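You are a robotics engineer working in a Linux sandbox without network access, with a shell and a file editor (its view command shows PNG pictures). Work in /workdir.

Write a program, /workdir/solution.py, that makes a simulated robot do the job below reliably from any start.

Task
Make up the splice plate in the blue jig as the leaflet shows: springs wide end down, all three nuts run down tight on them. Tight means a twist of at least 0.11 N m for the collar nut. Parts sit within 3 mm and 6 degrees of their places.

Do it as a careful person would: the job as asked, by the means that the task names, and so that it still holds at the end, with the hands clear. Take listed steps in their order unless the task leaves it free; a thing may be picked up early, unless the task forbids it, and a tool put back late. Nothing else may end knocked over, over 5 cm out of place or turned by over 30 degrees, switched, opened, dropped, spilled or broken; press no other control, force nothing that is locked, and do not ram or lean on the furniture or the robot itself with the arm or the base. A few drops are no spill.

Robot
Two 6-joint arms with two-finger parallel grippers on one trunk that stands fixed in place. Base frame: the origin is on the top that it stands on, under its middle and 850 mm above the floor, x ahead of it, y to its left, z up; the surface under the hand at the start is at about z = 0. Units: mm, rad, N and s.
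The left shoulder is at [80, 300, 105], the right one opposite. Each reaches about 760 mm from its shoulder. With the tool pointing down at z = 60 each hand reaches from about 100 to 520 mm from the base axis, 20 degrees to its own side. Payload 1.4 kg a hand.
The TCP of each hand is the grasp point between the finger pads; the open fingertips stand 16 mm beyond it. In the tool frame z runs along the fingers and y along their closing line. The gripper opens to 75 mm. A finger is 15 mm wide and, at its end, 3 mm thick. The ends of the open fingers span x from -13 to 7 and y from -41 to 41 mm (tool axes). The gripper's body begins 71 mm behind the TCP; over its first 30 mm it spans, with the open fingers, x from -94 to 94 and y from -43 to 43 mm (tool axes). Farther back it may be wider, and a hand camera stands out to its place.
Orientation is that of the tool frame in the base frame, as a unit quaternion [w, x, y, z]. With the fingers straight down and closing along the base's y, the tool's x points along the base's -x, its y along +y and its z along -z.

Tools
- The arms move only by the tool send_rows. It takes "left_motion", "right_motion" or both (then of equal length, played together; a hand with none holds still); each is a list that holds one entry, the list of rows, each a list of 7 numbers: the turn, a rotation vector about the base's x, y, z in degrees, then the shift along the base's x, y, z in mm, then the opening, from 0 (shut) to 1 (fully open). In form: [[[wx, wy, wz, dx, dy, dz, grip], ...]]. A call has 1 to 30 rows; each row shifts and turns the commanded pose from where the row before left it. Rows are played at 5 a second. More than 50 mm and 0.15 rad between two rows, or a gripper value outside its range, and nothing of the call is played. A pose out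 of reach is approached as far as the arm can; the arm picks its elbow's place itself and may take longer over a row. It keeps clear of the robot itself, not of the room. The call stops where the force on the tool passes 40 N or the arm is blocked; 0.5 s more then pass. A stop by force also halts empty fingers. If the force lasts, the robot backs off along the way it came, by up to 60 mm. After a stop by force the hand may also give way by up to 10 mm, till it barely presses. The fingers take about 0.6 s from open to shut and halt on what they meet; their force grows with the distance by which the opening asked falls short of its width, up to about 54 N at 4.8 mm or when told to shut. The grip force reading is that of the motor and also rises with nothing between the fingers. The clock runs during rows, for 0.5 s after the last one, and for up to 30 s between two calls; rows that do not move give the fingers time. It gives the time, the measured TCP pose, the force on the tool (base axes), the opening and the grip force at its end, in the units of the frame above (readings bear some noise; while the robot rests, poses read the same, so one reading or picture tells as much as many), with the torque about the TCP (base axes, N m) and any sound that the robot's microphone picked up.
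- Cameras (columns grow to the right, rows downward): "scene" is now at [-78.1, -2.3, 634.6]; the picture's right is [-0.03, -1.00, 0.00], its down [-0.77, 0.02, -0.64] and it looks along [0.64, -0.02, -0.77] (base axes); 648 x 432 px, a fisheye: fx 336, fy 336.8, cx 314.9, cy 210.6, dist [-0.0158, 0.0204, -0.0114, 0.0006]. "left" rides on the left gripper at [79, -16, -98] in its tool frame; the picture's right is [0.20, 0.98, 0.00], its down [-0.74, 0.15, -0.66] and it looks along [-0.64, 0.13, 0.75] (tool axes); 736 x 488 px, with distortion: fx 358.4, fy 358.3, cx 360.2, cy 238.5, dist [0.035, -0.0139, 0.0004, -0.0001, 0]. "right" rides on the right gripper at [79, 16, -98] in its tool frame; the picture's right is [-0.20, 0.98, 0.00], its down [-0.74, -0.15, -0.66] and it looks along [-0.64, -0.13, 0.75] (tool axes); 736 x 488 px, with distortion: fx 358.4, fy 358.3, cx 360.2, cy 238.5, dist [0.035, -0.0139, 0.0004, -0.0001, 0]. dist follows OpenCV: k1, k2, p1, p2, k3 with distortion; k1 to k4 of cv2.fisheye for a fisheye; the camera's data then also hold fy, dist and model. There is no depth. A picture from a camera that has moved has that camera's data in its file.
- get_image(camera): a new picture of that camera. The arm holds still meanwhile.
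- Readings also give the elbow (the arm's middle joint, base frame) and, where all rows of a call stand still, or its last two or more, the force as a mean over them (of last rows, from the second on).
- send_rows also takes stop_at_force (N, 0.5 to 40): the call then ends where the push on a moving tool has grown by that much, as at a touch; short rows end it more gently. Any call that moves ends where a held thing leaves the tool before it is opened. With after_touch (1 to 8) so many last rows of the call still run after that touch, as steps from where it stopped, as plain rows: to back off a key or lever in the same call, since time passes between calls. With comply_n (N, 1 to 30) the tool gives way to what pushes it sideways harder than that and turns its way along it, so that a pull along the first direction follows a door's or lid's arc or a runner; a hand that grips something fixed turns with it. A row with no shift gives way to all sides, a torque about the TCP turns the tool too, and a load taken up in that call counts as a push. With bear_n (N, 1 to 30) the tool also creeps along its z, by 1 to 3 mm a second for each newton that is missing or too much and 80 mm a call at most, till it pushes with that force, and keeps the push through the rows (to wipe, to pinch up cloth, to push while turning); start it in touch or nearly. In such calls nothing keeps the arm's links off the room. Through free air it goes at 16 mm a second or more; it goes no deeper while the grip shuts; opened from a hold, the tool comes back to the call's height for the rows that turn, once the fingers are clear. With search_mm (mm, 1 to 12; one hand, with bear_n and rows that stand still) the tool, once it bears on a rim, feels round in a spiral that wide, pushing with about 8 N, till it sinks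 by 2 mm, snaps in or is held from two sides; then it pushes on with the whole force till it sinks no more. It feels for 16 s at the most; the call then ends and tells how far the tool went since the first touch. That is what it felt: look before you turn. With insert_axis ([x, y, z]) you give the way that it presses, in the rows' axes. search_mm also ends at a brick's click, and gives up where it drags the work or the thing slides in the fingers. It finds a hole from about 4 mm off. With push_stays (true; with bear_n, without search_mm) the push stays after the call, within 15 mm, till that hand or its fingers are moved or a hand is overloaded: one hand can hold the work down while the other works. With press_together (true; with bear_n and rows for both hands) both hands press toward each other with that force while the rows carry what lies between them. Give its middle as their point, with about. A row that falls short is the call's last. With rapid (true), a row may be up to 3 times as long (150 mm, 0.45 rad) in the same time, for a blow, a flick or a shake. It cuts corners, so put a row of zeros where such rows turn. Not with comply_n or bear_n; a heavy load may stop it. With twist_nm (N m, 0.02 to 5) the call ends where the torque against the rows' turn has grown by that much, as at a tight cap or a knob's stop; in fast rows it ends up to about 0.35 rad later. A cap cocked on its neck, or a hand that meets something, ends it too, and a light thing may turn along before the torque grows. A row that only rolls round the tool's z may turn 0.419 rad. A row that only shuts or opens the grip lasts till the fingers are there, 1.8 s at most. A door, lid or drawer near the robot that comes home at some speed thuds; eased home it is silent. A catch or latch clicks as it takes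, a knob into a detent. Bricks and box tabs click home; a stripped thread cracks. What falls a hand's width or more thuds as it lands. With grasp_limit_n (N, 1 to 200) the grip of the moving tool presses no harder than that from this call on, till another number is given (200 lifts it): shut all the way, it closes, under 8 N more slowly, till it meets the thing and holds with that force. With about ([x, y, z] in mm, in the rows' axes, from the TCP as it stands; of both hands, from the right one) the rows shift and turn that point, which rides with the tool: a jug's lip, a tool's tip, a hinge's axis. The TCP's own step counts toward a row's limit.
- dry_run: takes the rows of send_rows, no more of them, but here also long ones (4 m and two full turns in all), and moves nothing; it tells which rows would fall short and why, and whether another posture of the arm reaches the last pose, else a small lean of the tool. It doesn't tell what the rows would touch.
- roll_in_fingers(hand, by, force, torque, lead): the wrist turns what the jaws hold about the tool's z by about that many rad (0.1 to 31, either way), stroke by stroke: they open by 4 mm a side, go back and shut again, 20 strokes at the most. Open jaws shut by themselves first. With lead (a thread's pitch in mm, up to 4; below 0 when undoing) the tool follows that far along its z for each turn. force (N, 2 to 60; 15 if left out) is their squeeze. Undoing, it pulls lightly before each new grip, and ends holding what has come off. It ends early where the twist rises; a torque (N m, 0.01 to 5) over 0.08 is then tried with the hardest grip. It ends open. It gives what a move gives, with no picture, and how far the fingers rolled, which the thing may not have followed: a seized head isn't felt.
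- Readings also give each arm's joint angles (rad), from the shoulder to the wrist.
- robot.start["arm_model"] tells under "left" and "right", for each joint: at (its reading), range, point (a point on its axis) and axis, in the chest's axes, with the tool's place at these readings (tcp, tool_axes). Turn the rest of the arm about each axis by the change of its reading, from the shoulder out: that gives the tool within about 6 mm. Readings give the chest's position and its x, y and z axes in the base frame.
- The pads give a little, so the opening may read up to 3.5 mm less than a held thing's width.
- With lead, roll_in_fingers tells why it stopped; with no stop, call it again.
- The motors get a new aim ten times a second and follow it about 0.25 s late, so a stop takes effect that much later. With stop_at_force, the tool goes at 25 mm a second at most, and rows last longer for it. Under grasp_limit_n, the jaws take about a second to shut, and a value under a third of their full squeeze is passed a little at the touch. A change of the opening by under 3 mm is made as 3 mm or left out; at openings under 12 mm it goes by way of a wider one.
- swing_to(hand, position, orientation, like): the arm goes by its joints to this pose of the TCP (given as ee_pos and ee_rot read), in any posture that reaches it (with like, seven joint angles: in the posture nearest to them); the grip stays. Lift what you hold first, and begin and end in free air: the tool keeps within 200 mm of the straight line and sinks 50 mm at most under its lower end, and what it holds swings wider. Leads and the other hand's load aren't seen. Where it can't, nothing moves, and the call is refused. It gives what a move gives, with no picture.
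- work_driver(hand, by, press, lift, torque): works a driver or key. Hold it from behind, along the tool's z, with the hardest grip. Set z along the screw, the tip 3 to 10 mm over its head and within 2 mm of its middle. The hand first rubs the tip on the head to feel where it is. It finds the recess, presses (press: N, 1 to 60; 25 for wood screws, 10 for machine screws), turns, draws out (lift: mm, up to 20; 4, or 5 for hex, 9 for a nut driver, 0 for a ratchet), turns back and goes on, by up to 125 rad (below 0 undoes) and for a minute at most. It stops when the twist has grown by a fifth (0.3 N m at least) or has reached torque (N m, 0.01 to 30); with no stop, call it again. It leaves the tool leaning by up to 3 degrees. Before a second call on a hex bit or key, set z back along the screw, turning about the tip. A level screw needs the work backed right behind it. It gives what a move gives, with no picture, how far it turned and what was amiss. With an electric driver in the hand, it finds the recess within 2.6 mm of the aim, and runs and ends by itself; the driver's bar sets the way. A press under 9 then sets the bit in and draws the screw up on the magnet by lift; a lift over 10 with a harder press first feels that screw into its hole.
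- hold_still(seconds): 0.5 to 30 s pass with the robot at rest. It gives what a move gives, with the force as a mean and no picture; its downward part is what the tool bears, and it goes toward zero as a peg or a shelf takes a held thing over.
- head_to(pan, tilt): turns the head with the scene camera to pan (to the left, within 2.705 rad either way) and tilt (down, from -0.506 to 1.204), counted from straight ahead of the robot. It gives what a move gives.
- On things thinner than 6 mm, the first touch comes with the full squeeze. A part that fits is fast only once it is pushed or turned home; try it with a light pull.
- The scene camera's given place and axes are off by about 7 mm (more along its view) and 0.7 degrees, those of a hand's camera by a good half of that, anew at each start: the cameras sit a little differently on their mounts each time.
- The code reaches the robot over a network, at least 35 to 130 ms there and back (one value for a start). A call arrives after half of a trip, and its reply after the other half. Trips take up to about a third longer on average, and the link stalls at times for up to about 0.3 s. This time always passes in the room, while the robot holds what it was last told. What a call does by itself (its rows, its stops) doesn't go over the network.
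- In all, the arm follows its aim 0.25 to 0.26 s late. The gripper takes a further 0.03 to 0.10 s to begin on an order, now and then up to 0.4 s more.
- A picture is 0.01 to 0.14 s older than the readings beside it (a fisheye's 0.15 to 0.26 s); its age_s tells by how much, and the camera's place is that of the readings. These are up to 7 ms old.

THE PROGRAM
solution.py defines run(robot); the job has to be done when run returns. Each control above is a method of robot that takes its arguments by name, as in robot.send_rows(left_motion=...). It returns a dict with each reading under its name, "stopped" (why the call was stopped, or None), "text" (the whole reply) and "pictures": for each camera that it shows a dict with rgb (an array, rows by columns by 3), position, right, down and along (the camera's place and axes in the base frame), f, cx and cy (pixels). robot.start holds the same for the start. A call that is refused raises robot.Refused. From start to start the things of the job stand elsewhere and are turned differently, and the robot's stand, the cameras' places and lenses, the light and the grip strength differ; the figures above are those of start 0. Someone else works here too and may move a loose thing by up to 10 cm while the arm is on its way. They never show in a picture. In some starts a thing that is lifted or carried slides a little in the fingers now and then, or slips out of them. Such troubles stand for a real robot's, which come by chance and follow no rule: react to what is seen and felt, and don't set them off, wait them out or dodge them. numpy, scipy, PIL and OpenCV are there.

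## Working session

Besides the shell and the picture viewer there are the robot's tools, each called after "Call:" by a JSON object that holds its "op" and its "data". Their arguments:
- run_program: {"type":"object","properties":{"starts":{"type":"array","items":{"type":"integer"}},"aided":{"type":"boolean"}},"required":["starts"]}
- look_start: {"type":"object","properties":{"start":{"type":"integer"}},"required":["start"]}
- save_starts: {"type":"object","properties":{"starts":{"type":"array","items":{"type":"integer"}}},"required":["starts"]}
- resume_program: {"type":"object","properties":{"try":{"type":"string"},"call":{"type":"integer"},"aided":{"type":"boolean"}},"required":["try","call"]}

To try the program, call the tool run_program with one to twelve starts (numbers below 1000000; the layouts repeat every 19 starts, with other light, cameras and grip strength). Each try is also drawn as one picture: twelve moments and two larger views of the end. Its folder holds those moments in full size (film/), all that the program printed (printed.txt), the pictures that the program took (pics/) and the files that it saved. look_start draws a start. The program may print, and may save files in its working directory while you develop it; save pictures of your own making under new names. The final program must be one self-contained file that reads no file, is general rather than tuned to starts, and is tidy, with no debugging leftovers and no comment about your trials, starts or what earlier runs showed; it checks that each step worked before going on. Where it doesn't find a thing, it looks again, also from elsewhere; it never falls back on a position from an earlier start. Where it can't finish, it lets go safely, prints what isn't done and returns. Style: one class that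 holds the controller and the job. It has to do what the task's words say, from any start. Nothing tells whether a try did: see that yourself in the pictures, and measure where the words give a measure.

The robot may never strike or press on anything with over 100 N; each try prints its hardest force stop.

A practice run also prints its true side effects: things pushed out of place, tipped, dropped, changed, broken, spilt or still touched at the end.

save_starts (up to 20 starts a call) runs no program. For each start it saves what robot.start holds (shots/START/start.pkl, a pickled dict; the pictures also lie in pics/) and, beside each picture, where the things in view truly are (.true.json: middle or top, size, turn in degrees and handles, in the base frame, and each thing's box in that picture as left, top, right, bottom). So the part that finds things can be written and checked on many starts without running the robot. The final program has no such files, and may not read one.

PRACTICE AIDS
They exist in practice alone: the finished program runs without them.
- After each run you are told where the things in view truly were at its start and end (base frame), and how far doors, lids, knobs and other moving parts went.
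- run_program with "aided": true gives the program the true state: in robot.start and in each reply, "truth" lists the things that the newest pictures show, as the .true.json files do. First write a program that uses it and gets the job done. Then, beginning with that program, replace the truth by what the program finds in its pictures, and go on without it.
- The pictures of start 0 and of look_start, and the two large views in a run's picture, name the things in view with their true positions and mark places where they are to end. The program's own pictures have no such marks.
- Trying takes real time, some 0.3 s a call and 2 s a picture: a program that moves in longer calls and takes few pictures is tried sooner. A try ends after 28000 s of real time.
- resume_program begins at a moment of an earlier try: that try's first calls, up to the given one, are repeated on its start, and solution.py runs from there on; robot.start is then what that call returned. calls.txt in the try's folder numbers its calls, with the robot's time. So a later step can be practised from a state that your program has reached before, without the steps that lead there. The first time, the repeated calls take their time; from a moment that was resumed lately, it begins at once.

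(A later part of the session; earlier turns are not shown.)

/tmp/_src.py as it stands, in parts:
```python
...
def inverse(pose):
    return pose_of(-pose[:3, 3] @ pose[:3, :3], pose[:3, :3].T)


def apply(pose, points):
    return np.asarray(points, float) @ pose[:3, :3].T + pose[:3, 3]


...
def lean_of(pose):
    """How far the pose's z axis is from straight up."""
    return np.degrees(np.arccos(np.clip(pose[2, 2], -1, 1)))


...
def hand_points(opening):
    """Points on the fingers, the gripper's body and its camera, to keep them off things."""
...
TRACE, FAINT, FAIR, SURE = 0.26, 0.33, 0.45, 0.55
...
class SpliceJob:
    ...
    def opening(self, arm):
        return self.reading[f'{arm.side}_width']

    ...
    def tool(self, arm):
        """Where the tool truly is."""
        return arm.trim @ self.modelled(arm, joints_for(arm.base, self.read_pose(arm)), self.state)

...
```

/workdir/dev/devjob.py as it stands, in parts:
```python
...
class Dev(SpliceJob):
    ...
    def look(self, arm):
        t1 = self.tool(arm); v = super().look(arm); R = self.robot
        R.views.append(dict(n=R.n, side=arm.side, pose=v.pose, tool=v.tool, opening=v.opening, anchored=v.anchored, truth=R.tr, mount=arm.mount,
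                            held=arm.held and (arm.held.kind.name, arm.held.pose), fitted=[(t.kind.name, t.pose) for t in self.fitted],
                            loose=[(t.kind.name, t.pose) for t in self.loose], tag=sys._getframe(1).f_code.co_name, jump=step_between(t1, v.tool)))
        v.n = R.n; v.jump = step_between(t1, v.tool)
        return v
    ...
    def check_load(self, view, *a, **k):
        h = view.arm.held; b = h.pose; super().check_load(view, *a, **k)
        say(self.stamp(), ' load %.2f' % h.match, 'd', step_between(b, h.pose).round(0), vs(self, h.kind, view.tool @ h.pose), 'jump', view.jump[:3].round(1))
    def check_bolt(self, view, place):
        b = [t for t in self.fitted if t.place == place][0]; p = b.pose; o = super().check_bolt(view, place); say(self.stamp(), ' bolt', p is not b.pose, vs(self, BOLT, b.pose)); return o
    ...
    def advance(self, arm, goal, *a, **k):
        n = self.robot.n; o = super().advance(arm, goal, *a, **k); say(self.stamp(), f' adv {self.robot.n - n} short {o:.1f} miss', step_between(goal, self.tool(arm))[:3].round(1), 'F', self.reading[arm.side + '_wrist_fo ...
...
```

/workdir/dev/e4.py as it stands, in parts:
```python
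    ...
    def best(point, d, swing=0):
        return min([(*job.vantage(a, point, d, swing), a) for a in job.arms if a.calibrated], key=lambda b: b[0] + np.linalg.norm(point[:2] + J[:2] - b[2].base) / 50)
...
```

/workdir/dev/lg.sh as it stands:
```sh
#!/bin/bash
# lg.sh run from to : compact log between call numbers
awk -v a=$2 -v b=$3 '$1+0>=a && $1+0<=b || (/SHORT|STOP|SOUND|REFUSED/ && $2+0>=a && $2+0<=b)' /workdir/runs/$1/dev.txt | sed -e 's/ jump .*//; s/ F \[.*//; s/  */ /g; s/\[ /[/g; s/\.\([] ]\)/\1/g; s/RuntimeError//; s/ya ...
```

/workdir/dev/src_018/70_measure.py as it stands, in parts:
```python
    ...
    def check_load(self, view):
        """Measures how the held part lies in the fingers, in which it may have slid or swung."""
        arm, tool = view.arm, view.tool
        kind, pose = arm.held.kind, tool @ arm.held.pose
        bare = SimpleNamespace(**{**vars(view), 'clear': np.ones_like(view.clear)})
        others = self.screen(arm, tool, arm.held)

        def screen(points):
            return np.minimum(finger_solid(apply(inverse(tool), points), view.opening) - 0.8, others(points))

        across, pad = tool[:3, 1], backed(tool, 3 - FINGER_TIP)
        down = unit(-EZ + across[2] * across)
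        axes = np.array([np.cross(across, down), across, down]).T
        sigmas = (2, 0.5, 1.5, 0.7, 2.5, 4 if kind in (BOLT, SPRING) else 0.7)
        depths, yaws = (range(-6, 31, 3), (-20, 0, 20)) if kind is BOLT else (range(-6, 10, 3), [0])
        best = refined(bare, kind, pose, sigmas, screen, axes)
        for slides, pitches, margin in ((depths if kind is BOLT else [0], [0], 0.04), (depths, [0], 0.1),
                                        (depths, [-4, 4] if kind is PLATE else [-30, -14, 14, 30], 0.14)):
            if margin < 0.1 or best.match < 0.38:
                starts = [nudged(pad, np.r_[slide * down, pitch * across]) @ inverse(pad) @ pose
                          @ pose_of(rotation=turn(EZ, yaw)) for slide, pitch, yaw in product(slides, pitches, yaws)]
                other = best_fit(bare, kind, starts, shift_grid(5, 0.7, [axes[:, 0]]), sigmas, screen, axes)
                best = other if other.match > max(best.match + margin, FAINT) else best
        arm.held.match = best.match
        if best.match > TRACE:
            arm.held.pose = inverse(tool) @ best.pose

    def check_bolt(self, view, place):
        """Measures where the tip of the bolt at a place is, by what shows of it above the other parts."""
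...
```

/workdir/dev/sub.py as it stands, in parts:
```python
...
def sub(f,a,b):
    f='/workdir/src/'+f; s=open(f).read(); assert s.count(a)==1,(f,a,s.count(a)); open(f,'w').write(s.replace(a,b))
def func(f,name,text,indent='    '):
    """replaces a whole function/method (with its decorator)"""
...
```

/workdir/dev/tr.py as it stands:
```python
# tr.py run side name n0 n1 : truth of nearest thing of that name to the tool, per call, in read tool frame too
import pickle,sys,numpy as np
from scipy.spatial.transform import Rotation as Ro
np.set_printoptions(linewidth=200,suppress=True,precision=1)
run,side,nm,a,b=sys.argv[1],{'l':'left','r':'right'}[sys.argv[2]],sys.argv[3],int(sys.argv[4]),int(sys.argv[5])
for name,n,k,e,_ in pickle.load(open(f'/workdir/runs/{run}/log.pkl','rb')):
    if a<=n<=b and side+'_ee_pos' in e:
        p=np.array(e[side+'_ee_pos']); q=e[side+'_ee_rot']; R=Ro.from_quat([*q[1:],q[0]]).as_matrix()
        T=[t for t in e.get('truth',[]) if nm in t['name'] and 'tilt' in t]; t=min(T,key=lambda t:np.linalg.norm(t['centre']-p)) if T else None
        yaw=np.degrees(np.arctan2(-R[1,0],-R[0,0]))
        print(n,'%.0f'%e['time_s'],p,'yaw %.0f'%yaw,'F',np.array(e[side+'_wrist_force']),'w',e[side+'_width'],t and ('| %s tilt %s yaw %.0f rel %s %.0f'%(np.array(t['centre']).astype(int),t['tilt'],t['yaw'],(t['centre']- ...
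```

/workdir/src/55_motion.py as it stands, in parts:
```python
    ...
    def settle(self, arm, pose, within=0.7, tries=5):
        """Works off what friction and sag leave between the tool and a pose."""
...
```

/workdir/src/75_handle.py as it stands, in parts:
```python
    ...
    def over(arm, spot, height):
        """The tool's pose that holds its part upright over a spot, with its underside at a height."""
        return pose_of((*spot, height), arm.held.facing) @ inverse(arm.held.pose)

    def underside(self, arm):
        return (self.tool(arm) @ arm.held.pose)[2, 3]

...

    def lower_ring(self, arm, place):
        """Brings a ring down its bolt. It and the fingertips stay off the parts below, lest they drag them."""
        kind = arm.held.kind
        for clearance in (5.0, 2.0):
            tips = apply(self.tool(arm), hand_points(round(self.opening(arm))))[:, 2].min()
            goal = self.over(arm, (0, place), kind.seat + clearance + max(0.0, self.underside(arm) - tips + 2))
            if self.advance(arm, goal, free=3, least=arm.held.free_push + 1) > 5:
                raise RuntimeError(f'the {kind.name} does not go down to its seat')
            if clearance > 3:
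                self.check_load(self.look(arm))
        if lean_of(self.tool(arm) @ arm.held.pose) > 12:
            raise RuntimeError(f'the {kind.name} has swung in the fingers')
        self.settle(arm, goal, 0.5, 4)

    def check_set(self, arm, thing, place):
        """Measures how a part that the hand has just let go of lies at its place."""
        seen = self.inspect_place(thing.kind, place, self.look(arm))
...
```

```bash
cd /workdir/dev; cat > /tmp/s.py <<'EOF'
import re,glob,sys,numpy as np,collections
np.set_printoptions(linewidth=200,suppress=True,precision=2)
S=collections.defaultdict(list)
for run in ('016','017','018'):
  for f in sorted(glob.glob(f'/workdir/runs/{run}_*/dev.txt')):
    for l in open(f):
        m=re.match(r'\s*(\d+) t\d+\s+(load) ([-\d.]+) (?:d \[.*?\] )?(washer|spring) \[(.*?)\] lean ([\d.]+) yaw \S+ \| true \[(.*?)\] tilt (\d+)',l)
        if m:
            e=np.array(m[5].split(),float); t=np.array(m[7].split(),float)
            if abs(e[0])<9 and abs((e[1]+50)%100-50)<9 and abs(e[1])<120 and e[2]<75: S[m[4]].append((float(m[3]),float(m[6]),int(m[8]),f.split('/')[-2],m[1]))
for k,v in S.items():
    print(k,len(v),'match',np.sort([x[0] for x in v])[:8],'lean',np.sort([x[1] for x in v])[-8:]); print([x for x in v if x[2]>6 and x[2]<170])
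EOF
python /tmp/s.py
```

```text
washer 108 match [-0.03  0.36  0.38  0.42  0.43  0.43  0.43  0.43] lean [ 1.4  1.5  1.5  1.5  1.5  1.7  2.4 14.3]
[(0.51, 14.3, 18, '016_start79', '237'), (-0.03, 0.5, 85, '018_start125', '495'), (0.63, 2.4, 25, '018_start125', '840')]
spring 104 match [0.38 0.44 0.46 0.49 0.5  0.5  0.5  0.52] lean [1.2 1.2 1.2 1.3 1.4 1.6 1.7 1.8]
[]
```

```bash
cd /workdir; cat > /tmp/ed.py <<'EOF'
import sys; sys.path.insert(0,'/workdir/dev')
from sub import sub, func
func('75_handle.py','lower_ring','''
    def lower_ring(self, arm, place):
        """Brings a ring down its bolt. It and the fingertips stay off the parts below, lest they drag them."""
        def above_seat(clearance):
            tips = apply(self.tool(arm), hand_points(round(self.opening(arm))))[:, 2].min()
            return self.over(arm, (0, place), kind.seat + clearance + max(0.0, self.underside(arm) - tips + 2))

        kind = arm.held.kind
        self.advance(arm, above_seat(5), free=3, least=arm.held.free_push)
        if self.check_load(self.look(arm)) < TRACE or lean_of(self.tool(arm) @ arm.held.pose) > 12:
            raise RuntimeError(f'the {kind.name} has swung in the fingers')
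        goal = above_seat(2)
        if self.advance(arm, goal, free=3) > 5:
            raise RuntimeError(f'the {kind.name} does not go down to its seat')
        self.settle(arm, goal, 0.5, 4)
''')
sub('70_measure.py','''        """Measures how the held part lies in the fingers, in which it may have slid or swung."""''',
'''        """Measures how the held part lies in the fingers, in which it may have slid or swung; returns the match."""''')
sub('70_measure.py','''        arm.held.match = best.match
        if best.match > TRACE:
            arm.held.pose = inverse(tool) @ best.pose
''','''        if best.match > TRACE:
            arm.held.pose = inverse(tool) @ best.pose
        return best.match
''')
EOF
python /tmp/ed.py; grep -n "held.match\|h.match" src/*.py dev/devjob.py
python - <<'EOF'
f='/workdir/dev/devjob.py'; s=open(f).read()
s=s.replace("h = view.arm.held; b = h.pose; super().check_load(view, *a, **k)\n","h = view.arm.held; b = h.pose; h.match = super().check_load(view, *a, **k)\n").replace("'jump', view.jump[:3].round(1))\n","'jump', view.jump[:3].round(1)); return h.match\n")
open(f,'w').write(s)
EOF
cd dev; export OMP_NUM_THREADS=1 OPENBLAS_NUM_THREADS=1; timeout 560 python scan2.py 018 > /tmp/scan_new.txt; cut -c1-150 /tmp/scan_new.txt
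```

```text
src/35_recognise.py:68:    return SimpleNamespace(kind=kind, pose=pose @ inverse(centre), match=match, eye=view.pose[:3, 3], failures=0)
dev/devjob.py:78:        say(self.stamp(), ' load %.2f' % h.match, 'd', step_between(b, h.pose).round(0), vs(self, h.kind, view.tool @ h.pose), 'jump', view.jump[:3].round(1))
/workdir/runs/018_start109 views 17 cpu 65 missing []
  ok  bolt 0.49 [-71. 120.  38.] lean 0 | bare bolt 0 e [1. 2. 0.]
/workdir/runs/018_start114 views 17 cpu 67 missing []
/workdir/runs/018_start115 views 27 cpu 42 missing []
  ok  bolt 0.52 [188. 452.   7.] lean 92 | bare bolt 90 e [ 0. -0.  1.]
  ok  bolt 0.50 [177. 260.  38.] lean 1 | bare bolt 0 e [ 0. -0.  0.]
  ok  spring 0.56 [ 116. -440.   16.] lean 26 | cone spring 27 e [ 1. -1. -1.]
/workdir/runs/018_start116 views 10 cpu 61 missing []
  BAD bolt 0.34 [-26. 186.  50.] lean 92 | bare bolt 0 e [32. 24. 12.]
  ok  bolt 0.49 [226. 267.  38.] lean 0 | bare bolt 0 e [1. 1. 0.]
  ok  spring 0.49 [ 110. -436.   17.] lean 34 | cone spring 35 e [ 2. -1. -1.]
/workdir/runs/018_start119 views 8 cpu 33 missing []
  BAD bolt 0.33 [185. 349.  38.] lean 1 | bare bolt 0 e [24. 22.  0.]
  ok  nut 0.50 [ -64. -438.    7.] lean 0 | collar nut 0 e [ 0. -0. -0.]
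/workdir/runs/018_start120 views 18 cpu 165 missing []
  ok  bolt 0.50 [-88. 180.  38.] lean 1 | bare bolt 0 e [ 0. -0.  0.]
  BAD bolt 0.52 [-120.  275.   12.] lean 105 | bare bolt 0 e [-32.  95. -26.]
  BAD nut 0.59 [ 228. -365.   19.] lean 1 | collar nut 0 e [-10.  -1.  -0.]
  BAD spring 0.58 [  68. -256.   25.] lean 100 | cone spring 0 e [-2. -1.  2.]
/workdir/runs/018_start122 views 28 cpu 146 missing []
  ok  nut 0.57 [ 140. -435.   13.] lean 34 | collar nut 36 e [ 2. -0. -0.]
/workdir/runs/018_start125 views 7 cpu 26 missing []
  ok  bolt 0.60 [164. 478.   7.] lean 90 | bare bolt 90 e [-0.  0.  1.]
  ok  nut 0.67 [ 122. -460.    6.] lean 179 | collar nut 180 e [-1.  0. -1.]
/workdir/runs/018_start127 views 9 cpu 53 missing []
  ok  bolt 0.60 [162. 466.   7.] lean 89 | bare bolt 90 e [ 0. -0.  1.]
/workdir/runs/018_start130 views 37 cpu 116 missing ['bolt']
  ok  bolt 0.45 [170. 348.  38.] lean 1 | bare bolt 0 e [ 0. -1.  0.]
  ok  nut 0.54 [ 215. -434.   13.] lean 40 | collar nut 40 e [2. 0. 0.]
  BAD spring 0.66 [  90. -250.   26.] lean 99 | cone spring 0 e [-3. -1.  3.]
  BAD spring 0.49 [ 104. -440.   14.] lean 102 | cone spring 28 e [ 4. -1. -3.]
/workdir/runs/018_start132 views 8 cpu 34 missing []
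  ok  nut 0.67 [ 220. -460.    6.] lean 179 | collar nut 180 e [ 1.  0. -1.]
  ok  spring 0.55 [  75. -438.   17.] lean 29 | cone spring 29 e [ 1.  0. -0.]
/workdir/runs/018_start97 views 41 cpu 114 missing ['spring']
  BAD bolt 0.38 [  6. 183.  19.] lean 93 | bare bolt 0 e [ 64.  21. -19.]
  BAD spring 0.44 [ 112. -438.   14.] lean 102 | cone spring 35 e [ 4. -3. -4.]
```

```bash
cd /workdir; for s in 120 130 97 116; do echo == $s; awk '/ATTEMPT/{exit} /note|searched/' runs/018_start$s/dev.txt | sed -e 's/  */ /g; s/\[ /[/g' | cut -c1-120; done
```

```text
== 120
 24 t48 note 0.61 plate [0.3 293.8 27.1] lean 0.3 yaw 90 | true [0. 293. 27.] tilt 0 yaw -90.0
 28 t74 note 0.60 bolt [140.6 240.7 38.3] lean 1.0 yaw 45 | true [140. 242. 38.] tilt 0 yaw 47.0
 30 t83 note 0.56 bolt [165.2 318. 38. ] lean 0.3 yaw 58 | true [164. 319. 38.] tilt 0 yaw 60.0
 34 t98 note 0.78 nut [-78.1 -139.4 18.7] lean 0.8 yaw 12 | true [-78. -139. 19.] tilt 0 yaw -168.0
 37 t121 note 0.67 spring [71.1 -319.4 22.9] lean 0.0 yaw 178 | true [70. -320. 23.] tilt 0 yaw -90.0
 37 t121 note 0.72 nut [58.1 -362.8 18.5] lean 0.0 yaw 63 | true [58. -363. 19.] tilt 0 yaw 2.0
 37 t121 note 0.58 spring [68.5 -255.6 25.4] lean 100.5 yaw -58 | true [70. -255. 23.] tilt 0 yaw -90.0
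 37 t121 note 0.78 washer [0.8 -319.5 23. ] lean 1.5 yaw -6 | true [0. -320. 23.] tilt 0 yaw -90.0
 37 t121 note 0.75 washer [0.5 -384.9 23.2] lean 2.1 yaw 6 | true [0. -385. 23.] tilt 0 yaw -90.0
 37 t121 note 0.57 washer [0.9 -253.8 22.5] lean 0.1 yaw -0 | true [0. -255. 23.] tilt 0 yaw -90.0
 39 t138 note 0.70 spring [176.4 -448.3 10.9] lean 0.2 yaw -98 | true [177. -449. 11.] tilt 0 yaw -26.0
 41 t148 note 0.59 nut [227.6 -364.8 18.8] lean 1.1 yaw 6 | true [238. -364. 19.] tilt 0 yaw 129.0
 64 t256 note 0.73 plate [0. 292.3 27.2] lean 0.0 yaw 90 | true [0. 293. 27.] tilt 0 yaw -90.0
 64 t256 note 0.50 bolt [-87.6 179.6 38.3] lean 1.2 yaw 135 | true [-88. 180. 38.] tilt 0 yaw 134.0
 64 t256 note 0.52 bolt [-120.3 274.8 12.2] lean 104.7 yaw 109 | true [-88. 180. 38.] tilt 0 yaw 134.0
 64 t256 searched; missing []
== 130
 25 t49 note 0.73 plate [0.3 293.2 27. ] lean 0.3 yaw 90 | true [0. 293. 27.] tilt 0 yaw -90.0
 25 t49 note 0.46 bolt [-57.3 299. 38. ] lean 0.2 yaw 85 | true [-58. 298. 38.] tilt 0 yaw -94.0
 25 t49 note 0.46 bolt [-57.3 299. 38. ] lean 0.2 yaw 85 | true [-58. 298. 38.] tilt 0 yaw -94.0
 27 t58 note 0.55 bolt [-57.4 296.7 38. ] lean 0.1 yaw 85 | true [-58. 298. 38.] tilt 0 yaw -94.0
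 29 t66 note 0.36 bolt [171.8 347.9 38.1] lean 0.2 yaw 129 | true [170. 349. 38.] tilt 0 yaw -50.0
 31 t74 note 0.77 nut [67. -36.2 18.5] lean 0.1 yaw 34 | true [67. -36. 19.] tilt 0 yaw 155.0
 36 t90 note 0.77 spring [69.8 -320. 22.9] lean 0.0 yaw -86 | true [70. -320. 23.] tilt 0 yaw -90.0
 36 t90 note 0.72 nut [60.1 -372.1 18.5] lean 0.1 yaw 37 | true [60. -372. 19.] tilt 0 yaw -20.0
 36 t90 note 0.66 spring [89.9 -249.9 25.5] lean 99.2 yaw 32 | true [93. -249. 23.] tilt 0 yaw 87.0
 36 t90 note 0.76 washer [0.9 -319.8 22.5] lean 0.1 yaw 30 | true [0. -320. 23.] tilt 0 yaw -90.0
 36 t90 note 0.44 spring [99.9 -439.3 16.5] lean 28.0 yaw -159 | true [100. -439. 17.] tilt 28 yaw 177.0
 36 t90 note 0.68 washer [2.2 -253.2 19.5] lean 0.1 yaw 30 | true [0. -255. 23.] tilt 0 yaw -90.0
 36 t90 note 0.67 washer [0.4 -385.2 22.5] lean 0.1 yaw -30 | true [0. -385. 23.] tilt 0 yaw -90.0
 40 t115 note 0.42 nut [214. -433.8 13.1] lean 38.0 yaw 32 | true [213. -434. 13.] tilt 40 yaw -150.0
 40 t115 note 0.49 spring [103.7 -439.9 13.7] lean 102.0 yaw 55 | true [100. -439. 17.] tilt 28 yaw 177.0
 69 t197 note 0.56 bolt [-56.9 299.8 38.1] lean 0.4 yaw 84 | true [-58. 298. 38.] tilt 0 yaw -94.0
 92 t272 note 0.37 bolt [171.9 348.6 38.2] lean 0.7 yaw 130 | true [170. 349. 38.] tilt 0 yaw -50.0
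 92 t272 note 0.38 bolt [172.1 348.6 38. ] lean 0.2 yaw 129 | true [170. 349. 38.] tilt 0 yaw -50.0
 94 t281 note 0.41 bolt [164.7 249.8 38.4] lean 1.6 yaw -4 | true [165. 251. 38.] tilt 0 yaw -2.0
 94 t281 note 0.45 bolt [170.1 347.6 38.2] lean 0.8 yaw 132 | true [170. 349. 38.] tilt 0 yaw -50.0
 96 t292 note 0.58 bolt [166. 250.9 38.1] lean 0.4 yaw 179 | true [165. 251. 38.] tilt 0 yaw -2.0
 101 t304 note 0.54 nut [214.7 -433.8 13.4] lean 40.4 yaw 29 | true [213. -434. 13.] tilt 40 yaw -150.0
 110 t332 searched; missing ['bolt']
== 97
 26 t53 note 0.74 bolt [-57.7 162.3 38.3] lean 1.3 yaw 76 | true [-58. 162. 38.] tilt 0 yaw 77.0
 26 t53 note 0.73 spring [-90.3 -6.4 23.1] lean 0.8 yaw -85 | true [-90. -5. 23.] tilt 0 yaw -144.0
 26 t53 note 0.38 bolt [6.4 183.5 19.1] lean 93.0 yaw 180 | true [-58. 162. 38.] tilt 0 yaw 77.0
 26 t53 note 0.38 bolt [6.4 183.5 19.1] lean 93.0 yaw 180 | true [-58. 162. 38.] tilt 0 yaw 77.0
 28 t71 note 0.77 plate [-0. 293.3 27. ] lean 0.2 yaw 90 | true [0. 293. 27.] tilt 0 yaw -90.0
 30 t78 note 0.53 bolt [190.5 313.5 38.1] lean 0.8 yaw 123 | true [189. 313. 38.] tilt 0 yaw 123.0
 32 t82 note 0.69 bolt [190. 313.3 38.1] lean 0.7 yaw 123 | true [189. 313. 38.] tilt 0 yaw 123.0
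 32 t82 note 0.60 bolt [225.7 266.6 38.1] lean 0.5 yaw 34 | true [225. 266. 38.] tilt 0 yaw -145.0
 34 t89 note 0.78 nut [-68.3 -121.4 18.8] lean 1.4 yaw 8 | true [-68. -121. 19.] tilt 0 yaw 11.0
 37 t103 note 0.79 spring [70. -320.5 22.9] lean 0.1 yaw -75 | true [70. -320. 23.] tilt 0 yaw -90.0
 37 t103 note 0.81 washer [0.9 -255.5 22.5] lean 0.0 yaw -30 | true [0. -255. 23.] tilt 0 yaw -90.0
 37 t103 note 0.62 washer [0.4 -320.6 22.5] lean 0.0 yaw -0 | true [0. -320. 23.] tilt 0 yaw -90.0
 39 t112 note 0.58 washer [0.4 -385.3 22.5] lean 0.0 yaw 0 | true [0. -385. 23.] tilt 0 yaw -90.0
 41 t117 note 0.72 nut [140.1 -319.8 18.5] lean 0.0 yaw 87 | true [140. -320. 19.] tilt 0 yaw -90.0
 41 t117 note 0.38 spring [108.8 -436.5 17.2] lean 34.7 yaw 119 | true [108. -435. 18.] tilt 35 yaw 71.0
 43 t126 note 0.61 nut [230.5 -408.9 18.5] lean 0.0 yaw 13 | true [230. -409. 19.] tilt 0 yaw 13.0
 43 t126 note 0.44 spring [111.7 -437.9 13.9] lean 102.1 yaw 127 | true [108. -435. 18.] tilt 35 yaw 71.0
 120 t338 searched; missing ['spring']
== 116
 27 t55 note 0.45 plate [-5.4 193.3 38.8] lean 1.5 yaw 90 | true [0. 293. 27.] tilt 0 yaw -90.0
 27 t55 note 0.70 bolt [-57.4 162.1 38.3] lean 1.3 yaw 76 | true [-58. 162. 38.] tilt 0 yaw 77.0
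 27 t55 note 0.75 spring [-90.2 -6.4 22.9] lean 0.1 yaw -91 | true [-90. -5. 23.] tilt 0 yaw -144.0
 27 t55 note 0.33 bolt [-11.1 185.9 50.4] lean 93.6 yaw 180 | true [-58. 162. 38.] tilt 0 yaw 77.0
 29 t74 note 0.80 plate [0.2 292.8 27.1] lean 0.3 yaw 90 | true [0. 293. 27.] tilt 0 yaw -90.0
 31 t84 note 0.49 bolt [226.5 267.2 38. ] lean 0.2 yaw 33 | true [225. 266. 38.] tilt 0 yaw -145.0
 31 t84 note 0.59 bolt [190.8 313.6 38.1] lean 0.6 yaw 121 | true [189. 313. 38.] tilt 0 yaw 123.0
 35 t96 note 0.76 nut [-68.2 -121.7 18.9] lean 1.8 yaw 9 | true [-68. -121. 19.] tilt 0 yaw 11.0
 40 t119 note 0.81 spring [70.1 -319.4 22.9] lean 0.1 yaw -51 | true [70. -320. 23.] tilt 0 yaw -90.0
 40 t119 note 0.71 washer [0.3 -319.5 22.5] lean 0.0 yaw -0 | true [0. -320. 23.] tilt 0 yaw -90.0
 40 t119 note 0.76 washer [-0. -254.3 22.8] lean 0.8 yaw -6 | true [0. -255. 23.] tilt 0 yaw -90.0
 40 t119 note 0.63 washer [0.2 -384.8 22.9] lean 1.4 yaw -6 | true [0. -385. 23.] tilt 0 yaw -90.0
 42 t129 note 0.74 nut [140.3 -319.5 18.5] lean 0.1 yaw 89 | true [140. -320. 19.] tilt 0 yaw -90.0
 42 t129 note 0.48 spring [109.3 -436.2 17.1] lean 34.1 yaw 86 | true [108. -435. 18.] tilt 35 yaw 71.0
 44 t142 note 0.49 spring [109.6 -435.6 17.1] lean 34.4 yaw 86 | true [108. -435. 18.] tilt 35 yaw 71.0
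 46 t149 note 0.70 nut [230.5 -408.8 18.5] lean 0.0 yaw 10 | true [230. -409. 19.] tilt 0 yaw 13.0
 46 t149 searched; missing []
```

```bash
cd /workdir; echo 115; dev/lg.sh 018_start115 515 545; echo 120; dev/lg.sh 018_start120 455 490; echo 109;  dev/lg.sh 018_start109 168 185; dev/lg.sh 018_start109 318 360; dev/lg.sh 018_start109 615 645
```

```text
115
 516 t700 seat 0.72 washer [-0.3 -1.2 44.5] lean 0.2 yaw 90 | true [-1 -1 44] tilt 0 yaw 45
 516 t700 merged 0.75 washer [-0.4 -1.2 44.5] lean 0.1 yaw 90 | true [-1 -1 44] tilt 0 yaw 45
 516 t700 FITTED washer 0.0 [(plate, [0, -1, 40], 0, 90), (bolt, [0, 0, 52], 0, 90), (washer, [-1, -1, 44], 0, 45)]
 517 t701 ATTEMPT washer -100.0 cpu 88
 517 t701 plan washer -100.0 (right, lean, 0, lvl, 1.5, bite, 4, open, 55, give, 0.0, direct)
 521 t711 locate 0.74 washer [-2.6 -384.2 23.5] lean 3.2 yaw 6 | true [0 -385 23] tilt 0 yaw -90
 523 t714 locate 0.74 washer [-1.6 -383.9 23.4] lean 0.4 yaw 0 | true [0 -385 23] tilt 0 yaw -90
 527 t717 adv 4 short 0.3 miss [-0.1 0.3 0.3]
 528 t720 width 34.2
 STOP 529 send_rows stopped in row 5 (right hand): the held thing left the tool; the commanded pose is now the measured one
 529 t722 TROUBLE (the washer slipped out of the fingers) [attempt, bring, lift, glide, play]
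 532 t727 ATTEMPT washer -100.0 cpu 89
 532 t727 search {} [washer]
 534 t728 note 0.74 washer [2.7 -384.9 22.5] lean 0.0 yaw -30 | true [4 -385 23] tilt 0 yaw -90
 534 t728 searched; missing []
 534 t728 plan washer -100.0 (right, lean, 0, lvl, 1.5, bite, 4, open, 55, give, 0.0, direct)
 536 t731 locate 0.74 washer [2.2 -384.8 22.5] lean 0.2 yaw 30 | true [4 -385 23] tilt 0 yaw -90
 538 t733 locate 0.74 washer [2.6 -384.6 22.6] lean 0.5 yaw 0 | true [4 -385 23] tilt 0 yaw -90
 542 t736 adv 4 short -0.3 miss [0.7 1.1 -0.3]
 543 t739 width 34.4
120
 455 t799 locate 0.86 spring [69.6 -255 23.1] lean 0.8 yaw -82 | true [70 -255 23] tilt 0 yaw -90
 455 t799 plan spring 100.0 (left, lean, 10, lvl, 8, bite, 5, open, 49, give, 0.0, direct)
 459 t812 locate 0.93 spring [69.9 -255 22.6] lean 0.1 yaw -46 | true [70 -255 23] tilt 0 yaw -90
 461 t814 locate 0.93 spring [68.9 -255.2 22.8] lean 0.1 yaw -87 | true [70 -255 23] tilt 0 yaw -90
 466 t819 adv 5 short -0.4 miss [-0.5 0.3 -0.4]
 467 t821 width 29.9
 STOP 468 send_rows stopped in row 5 (left hand): the held thing left the tool; the commanded pose is now the measured one
 468 t824 TROUBLE (the spring slipped out of the fingers) [attempt, bring, lift, glide, play]
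 473 t832 seat 0.82 plate [-0.1 0.2 40 ] lean 0.1 yaw 90 | true [0 0 40] tilt 0 yaw 90
 475 t836 seat 0.78 plate [0.2 -0.1 40 ] lean 0.9 yaw 90 | true [0 0 40] tilt 0 yaw 90
 477 t839 seat 0.87 plate [0 -0.1 40 ] lean 0.6 yaw 90 | true [0 0 40] tilt 0 yaw 90
 477 t839 merged 0.87 plate [0.1 -0.1 40 ] lean 0.6 yaw 90 | true [0 0 40] tilt 0 yaw 90
 479 t842 seat 0.72 washer [-0.2 99.1 44.5] lean 0.1 yaw 90 | true [-1 99 44] tilt 0 yaw 45
 481 t847 seat 0.71 washer [-1 98.8 44.5] lean 0.1 yaw 90 | true [-1 99 44] tilt 0 yaw 45
 481 t847 merged 0.72 washer [-0.5 99.4 44.5] lean 0.1 yaw 90 | true [-1 99 44] tilt 0 yaw 45
 481 t847 ATTEMPT spring 100.0 cpu 223
 481 t847 search {} [spring]
 484 t853 note 0.81 spring [72.8 -253.7 22.9] lean 0.0 yaw -70 | true [73 -254 23] tilt 0 yaw -84
 484 t853 searched; missing []
 484 t853 plan spring 100.0 (left, lean, 10, lvl, 8, bite, 5, open, 49, give, 0.0, direct)
 487 t866 locate 0.90 spring [72.8 -254.2 22.4] lean 0.1 yaw -49 | true [73 -254 23] tilt 0 yaw -84
 489 t868 locate 0.90 spring [73 -254.1 22.1] lean 0.3 yaw -87 | true [73 -254 23] tilt 0 yaw -84
109
 168 t326 seat 0.43 bolt [-7.5 1.7 60.1] lean 22.2 yaw 86 | true [19 0 41] tilt 90 yaw -87
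 170 t330 seat 0.45 bolt [-7.7 -6.7 56.1] lean 22.0 yaw 93 | true [19 0 41] tilt 90 yaw -87
 170 t330 merged 0.45 bolt [-7.4 -6.6 56.1] lean 22.0 yaw 93 | true [19 0 41] tilt 90 yaw -87
 170 t330 ATTEMPT bolt 0.0 cpu 91
 172 t333 locate 0.28 bolt [-20.4 -5.8 56.1] lean 20.1 yaw 89 | true [19 0 41] tilt 90 yaw -87
 172 t333 plan bolt 0.0 (left, lean, -20, lvl, 27, bite, 8, open, 30.5, give, 0.0, relay)
 174 t338 locate 0.42 bolt [-21.1 -17.2 56.2] lean 20.3 yaw 92 | true [19 0 41] tilt 90 yaw -87
 176 t341 FORGET 0.42 bolt [-21.1 -17.2 56.2] lean 20.3 yaw 92 | true [19 0 41] tilt 90 yaw -87
 176 t341 note 0.59 bolt [-71.7 118.6 38 ] lean 0.2 yaw 153 | true [-72 118 38] tilt 0 yaw -27
 176 t341 width 30.8
 176 t341 TROUBLE (the bolt is no longer where it was seen) [attempt, bring, take, take, locate, locate]
 179 t362 ATTEMPT bolt 0.0 cpu 112
 179 t362 plan bolt 0.0 (left, lean, -35, lvl, 41, bite, 6, open, 30.5, give, 0.0, relay)
 181 t366 locate 0.59 bolt [-71.8 118.9 38.1] lean 0.2 yaw 152 | true [-72 118 38] tilt 0 yaw -27
 183 t369 locate 0.60 bolt [-71.8 118.6 37.5] lean 0.4 yaw 152 | true [-72 118 38] tilt 0 yaw -27
 319 t555 locate 0.46 bolt [52.6 -2.5 25.4] lean 111.1 yaw 90 | true [52 -3 26] tilt 111 yaw -90
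 327 t563 adv 8 short 1.9 miss [-1.9 -0.6 2.6]
 328 t564 width 10.5
 330 t566 load 0.48 d [1 -1 2 -0 -0 -1] bolt [55 0.2 49.9] lean 110.2 yaw 91 | true [54 -1 52] tilt 110 yaw -90
 332 t571 load 0.38 d [0 -0 -1 -0 0 -0] bolt [-66.1 -245.6 59.7] lean 91.6 yaw 179 | true [-67 -248 60] tilt 91 yaw -1
 344 t582 adv 12 short 11.5 miss [0.9 1.2 11.8]
 347 t587 let go bolt [-65.1 -238.7 20.8] lean 89.8 yaw -180 | true [-65 -242 18] tilt 90 yaw 0
 348 t587 FORGET 1.00 bolt [-65.1 -238.7 20.8] lean 89.8 yaw -180 | true [-65 -242 18] tilt 90 yaw 0
 348 t587 TROUBLE (the bolt is no longer where it was seen) [attempt, bring, lay_down, locate, locate]
 351 t601 ATTEMPT bolt -100.0 cpu 159
 351 t601 search {} [bolt]
 353 t603 note 0.49 bolt [-63.3 -242.9 19.3] lean 88.3 yaw 178 | true [-65 -242 18] tilt 90 yaw 0
 353 t603 searched; missing []
 355 t612 locate 0.49 bolt [-63.9 -242.5 18.9] lean 89.3 yaw 179 | true [-65 -242 18] tilt 90 yaw 0
 355 t612 plan bolt -100.0 (left, lean, -55, lvl, 41, bite, 6, open, 30.5, give, 0.0, relay)
 359 t627 locate 0.54 bolt [-64.1 -239.2 19 ] lean 91.8 yaw 180 | true [-65 -242 18] tilt 90 yaw 0
 616 t928 seat 0.72 washer [0 99.1 44.5] lean 0.1 yaw 90 | true [0 99 44] tilt 0 yaw -75
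 618 t932 seat 0.81 washer [0.1 99.4 44.5] lean 0.1 yaw 90 | true [0 99 44] tilt 0 yaw -75
 618 t932 merged 0.81 washer [-0 99.2 44.5] lean 0.1 yaw 90 | true [0 99 44] tilt 0 yaw -75
 618 t932 ATTEMPT spring 100.0 cpu 182
 618 t932 plan spring 100.0 (left, lean, 0, lvl, 8, bite, 5, open, 49, give, 0.0, direct)
 620 t939 FORGET 0.83 spring [71 -254.7 22.9] lean 0.1 yaw -75 | true [41 -211 23] tilt 0 yaw -89
 620 t939 note 0.88 spring [41.1 -213.5 23 ] lean 0.2 yaw -89 | true [41 -211 23] tilt 0 yaw -89
 620 t939 TROUBLE (the spring is no longer where it was seen) [attempt, bring, approach, locate, locate]
 SHORT 622 left hand out of reach, approached as far as the arm can: row 4 (row 4: joint 4 at its end (1 is at the shoulder); short by 6.0 mm and 0.0 rad)
 625 t951 seat 0.57 plate [1 -1.1 40 ] lean 0.2 yaw 90 | true [1 -1 40] tilt 0 yaw 90
 627 t954 seat 0.80 plate [1.6 -0.7 40 ] lean 0.3 yaw 90 | true [1 -1 40] tilt 0 yaw 90
 629 t957 seat 0.69 plate [1.9 -0.9 40 ] lean 0.3 yaw 90 | true [1 -1 40] tilt 0 yaw 90
 629 t957 merged 0.80 plate [1.6 -0.8 40 ] lean 0.3 yaw 90 | true [1 -1 40] tilt 0 yaw 90
 631 t959 seat 0.72 washer [-0.1 99.2 44.5] lean 0.1 yaw 90 | true [0 99 44] tilt 0 yaw -75
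 633 t964 seat 0.82 washer [0 99.3 44.5] lean 0.0 yaw 90 | true [0 99 44] tilt 0 yaw -75
 633 t964 merged 0.82 washer [-0 99.2 44.5] lean 0.0 yaw 90 | true [0 99 44] tilt 0 yaw -75
 633 t964 ATTEMPT spring 100.0 cpu 187
 633 t964 search {} []
 633 t964 searched; missing []
 633 t964 plan spring 100.0 (left, lean, 0, lvl, 8, bite, 5, open, 49, give, 0.0, direct)
 635 t970 FORGET 0.88 spring [41.1 -213.5 23 ] lean 0.2 yaw -89 | true [20 -177 23] tilt 0 yaw -92
 635 t970 note 0.42 nut [180.9 -204.1 22.6] lean 111.3 yaw 91 | true [140 -320 19] tilt 0 yaw -90
 635 t970 note 0.85 spring [20.5 -176 22.9] lean 0.1 yaw 133 | true [20 -177 23] tilt 0 yaw -92
 635 t970 TROUBLE (the spring is no longer where it was seen) [attempt, bring, approach, locate, locate]
 640 t982 seat 0.54 plate [1 -1 40] lean 0.2 yaw 90 | true [1 -1 40] tilt 0 yaw 90
 642 t985 seat 0.82 plate [1.5 -0.8 40 ] lean 0.2 yaw 90 | true [1 -1 40] tilt 0 yaw 90
 644 t988 seat 0.63 plate [1.6 -0.3 40 ] lean 0.2 yaw 90 | true [1 -1 40] tilt 0 yaw 90
 644 t988 merged 0.82 plate [1.7 -0.4 40 ] lean 0.2 yaw 90 | true [1 -1 40] tilt 0 yaw 90
```

```bash
cd /workdir; dev/lg.sh 018_start109 125 168; dev/lg.sh 018_start109 183 320 | grep -v "load\|adv\|width" | cut -c1-140; cd dev; python tr.py 018_start109 l bolt 148 166 | cut -c1-130
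```

```text
 127 t275 load 0.59 d [-1 0 -1 0 -0 -1] bolt [1.2 -0.2 99.3] lean 0.2 yaw -89 | true [-1 -1 102] tilt 1 yaw -89
 133 t280 adv 6 short -0.5 miss [-0.2 -1 -0.5]
 134 t280 load 0.59 d [0 -0 -0 0 0 -0] bolt [0.2 0.4 68.6] lean 0.3 yaw -90 | true [-2 0 71] tilt 1 yaw -91
 140 t285 adv 6 short 2.4 miss [-0.3 0.6 2.8]
 142 t291 WRIGGLE 32.8 -> 32.3
 146 t294 adv 4 short 1.4 miss [-2.4 -0.5 1.8]
 151 t298 adv 5 short 11.8 miss [-4.4 0.4 13.8]
 153 t305 WRIGGLE 29.8 -> 28.6
 156 t307 adv 3 short 11.7 miss [-6.6 1 12 ]
 163 t316 let go bolt [-3.8 0.6 55.2] lean 1.2 yaw -90 | true [19 0 41] tilt 90 yaw -87
 164 t316 seat 0.38 bolt [-9.8 -0.9 60.4] lean 20.1 yaw 92 | true [19 0 41] tilt 90 yaw -87
 166 t321 seat 0.30 bolt [-1.3 -0.7 52 ] lean 0.3 yaw 90 | true [19 0 41] tilt 90 yaw -87
 168 t326 seat 0.43 bolt [-7.5 1.7 60.1] lean 22.2 yaw 86 | true [19 0 41] tilt 90 yaw -87
 183 t369 locate 0.60 bolt [-71.8 118.6 37.5] lean 0.4 yaw 152 | true [-72 118 38] tilt 0 yaw -27
 215 t400 let go bolt [-67.4 270.3 45.3] lean 0.4 yaw 119 | true [-68 269 38] tilt 0 yaw -59
 216 t400 locate 1.00 bolt [-68.2 270.2 38.1] lean 0.2 yaw 121 | true [-68 269 38] tilt 0 yaw -59
 216 t400 ATTEMPT bolt 0.0 cpu 118
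 216 t400 plan bolt 0.0 (left, lean, 0, lvl, 27, bite, 8, open, 30.5, give, 0.0, direct)
 218 t404 locate 1.00 bolt [-67.1 269.9 38.3] lean 1.0 yaw 120 | true [-68 269 38] tilt 0 yaw -59
 220 t407 locate 1.00 bolt [-67.1 270 38.5] lean 0.8 yaw 120 | true [-68 269 38] tilt 0 yaw -59
 245 t437 WRIGGLE 40.4 -> 37.3
 269 t461 WRIGGLE 34.0 -> 33.6
 298 t487 let go bolt [1.1 -0.1 50.7] lean 0.5 yaw 90 | true [0 -1 52] tilt 0 yaw -90
 299 t487 seat 0.57 bolt [0.4 -0.4 52 ] lean 0.4 yaw 89 | true [0 -1 52] tilt 0 yaw -90
 299 t487 merged 0.57 bolt [0.4 -0.4 52 ] lean 0.4 yaw 89 | true [0 -1 52] tilt 0 yaw -90
 299 t487 FITTED bolt 0.0 [(bolt, [0, -1, 52], 0, -90)]
 300 t488 ATTEMPT bolt -100.0 cpu 121
 300 t488 search {} [bolt]
 314 t528 note 0.46 bolt [52.2 -2.7 26.5] lean 112.3 yaw 89 | true [52 -3 26] tilt 111 yaw -90
 314 t528 searched; missing []
 314 t528 plan bolt -100.0 (right, lean, 130, lvl, 41, bite, 6, open, 22.5, give, 0.0, relay)
 317 t551 locate 0.46 bolt [51.9 -2.3 25.9] lean 111.8 yaw 90 | true [52 -3 26] tilt 111 yaw -90
 319 t555 locate 0.46 bolt [52.6 -2.5 25.4] lean 111.1 yaw 90 | true [52 -3 26] tilt 111 yaw -90
148 296 [227.6 195.2  62.7] yaw -3 F [ 2.2  1.1 23.2] w 10.5 | [225 199  61] tilt 0 yaw -91 rel [2.8 3.6 1.7] -88 
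149 297 [226.5 195.8  61. ] yaw -3 F [ 3.6 -1.1 29.1] w 10.5 | [225 199  61] tilt 1 yaw -91 rel [1.6 3.1 0. ] -88 
150 298 [226.  195.7  60.2] yaw -3 F [ 2.9 -0.5 35.2] w 10.5 | [225 199  61] tilt 1 yaw -91 rel [ 1.1  3.3 -0.8] -88 
151 298 [227.1 195.   62.2] yaw -3 F [ 1.3  0.2 24.6] w 10.5 | [224 199  61] tilt 1 yaw -91 rel [3.3 3.8 1.2] -88 
152 304 [224.7 195.7  60.4] yaw -2 F [ 2.8 -0.4 29. ] w 10.5 | [223 199  61] tilt 0 yaw -90 rel [ 1.8  3.3 -0.6] -88 
153 305 [224.9 195.6  60.9] yaw -2 F [ 1.2  0.2 26. ] w 10.5 | [223 199  61] tilt 0 yaw -90 rel [ 2.   3.3 -0.1] -88 
154 306 [224.8 195.9  60.2] yaw -2 F [ 0.2  0.7 30.4] w 10.5 | [223 198  61] tilt 1 yaw -90 rel [ 1.8  2.1 -0.8] -88 
155 306 [224.4 195.7  59.9] yaw -2 F [ 4.9 -0.2 38.3] w 10.5 | [223 198  61] tilt 1 yaw -90 rel [ 1.5  2.3 -1.1] -88 
156 307 [224.7 195.7  60.2] yaw -2 F [-0.7  1.6 29.4] w 10.5 | [223 198  61] tilt 1 yaw -90 rel [ 1.8  2.3 -0.8] -88 
157 308 [225.2 195.2  60.9] yaw -2 F [ 0.9  1.7 27.5] w 10.5 | [223 198  61] tilt 1 yaw -90 rel [ 2.3  2.7 -0.1] -88 
158 309 [227.2 194.9  61.6] yaw -2 F [-1.8  1.  27.3] w 10.5 | [223 198  61] tilt 1 yaw -90 rel [4.3 2.9 0.5] -88 
159 310 [226.1 195.8  61. ] yaw -3 F [ 0.1 -0.6 28.6] w 10.5 | [223 198  61] tilt 1 yaw -90 rel [ 3.2  2.1 -0.1] -87 
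160 311 [227.8 195.2  61.5] yaw -3 F [-2.8  1.7 27.7] w 10.5 | [223 198  61] tilt 1 yaw -90 rel [4.9 2.6 0.4] -87 
161 312 [233.  196.9  60.8] yaw -3 F [-0.9  1.2 25.6] w 24.2 | [227 199  61] tilt 10 yaw -91 rel [ 6.1  1.8 -0.5] -88 
162 314 [257.4 188.3  76.5] yaw -3 F [ 0.6  0.7 -1.5] w 24.6 | [249 200  41] tilt 90 yaw -87 rel [14.5 10.6 33.8] -84 
163 316 [254.4 188.5 106.8] yaw -3 F [ 0.4  0.  -2.6] w 24.6 | [249 200  41] tilt 90 yaw -87 rel [16.3  9.9 64.3] -84 
165 321 [230.9 182.2 109.9] yaw -94 F [ 2.  -0.9 -0.4] w 74.9 | [249 200  41] tilt 90 yaw -87 rel [18.3 12.  70.1] 7 
```

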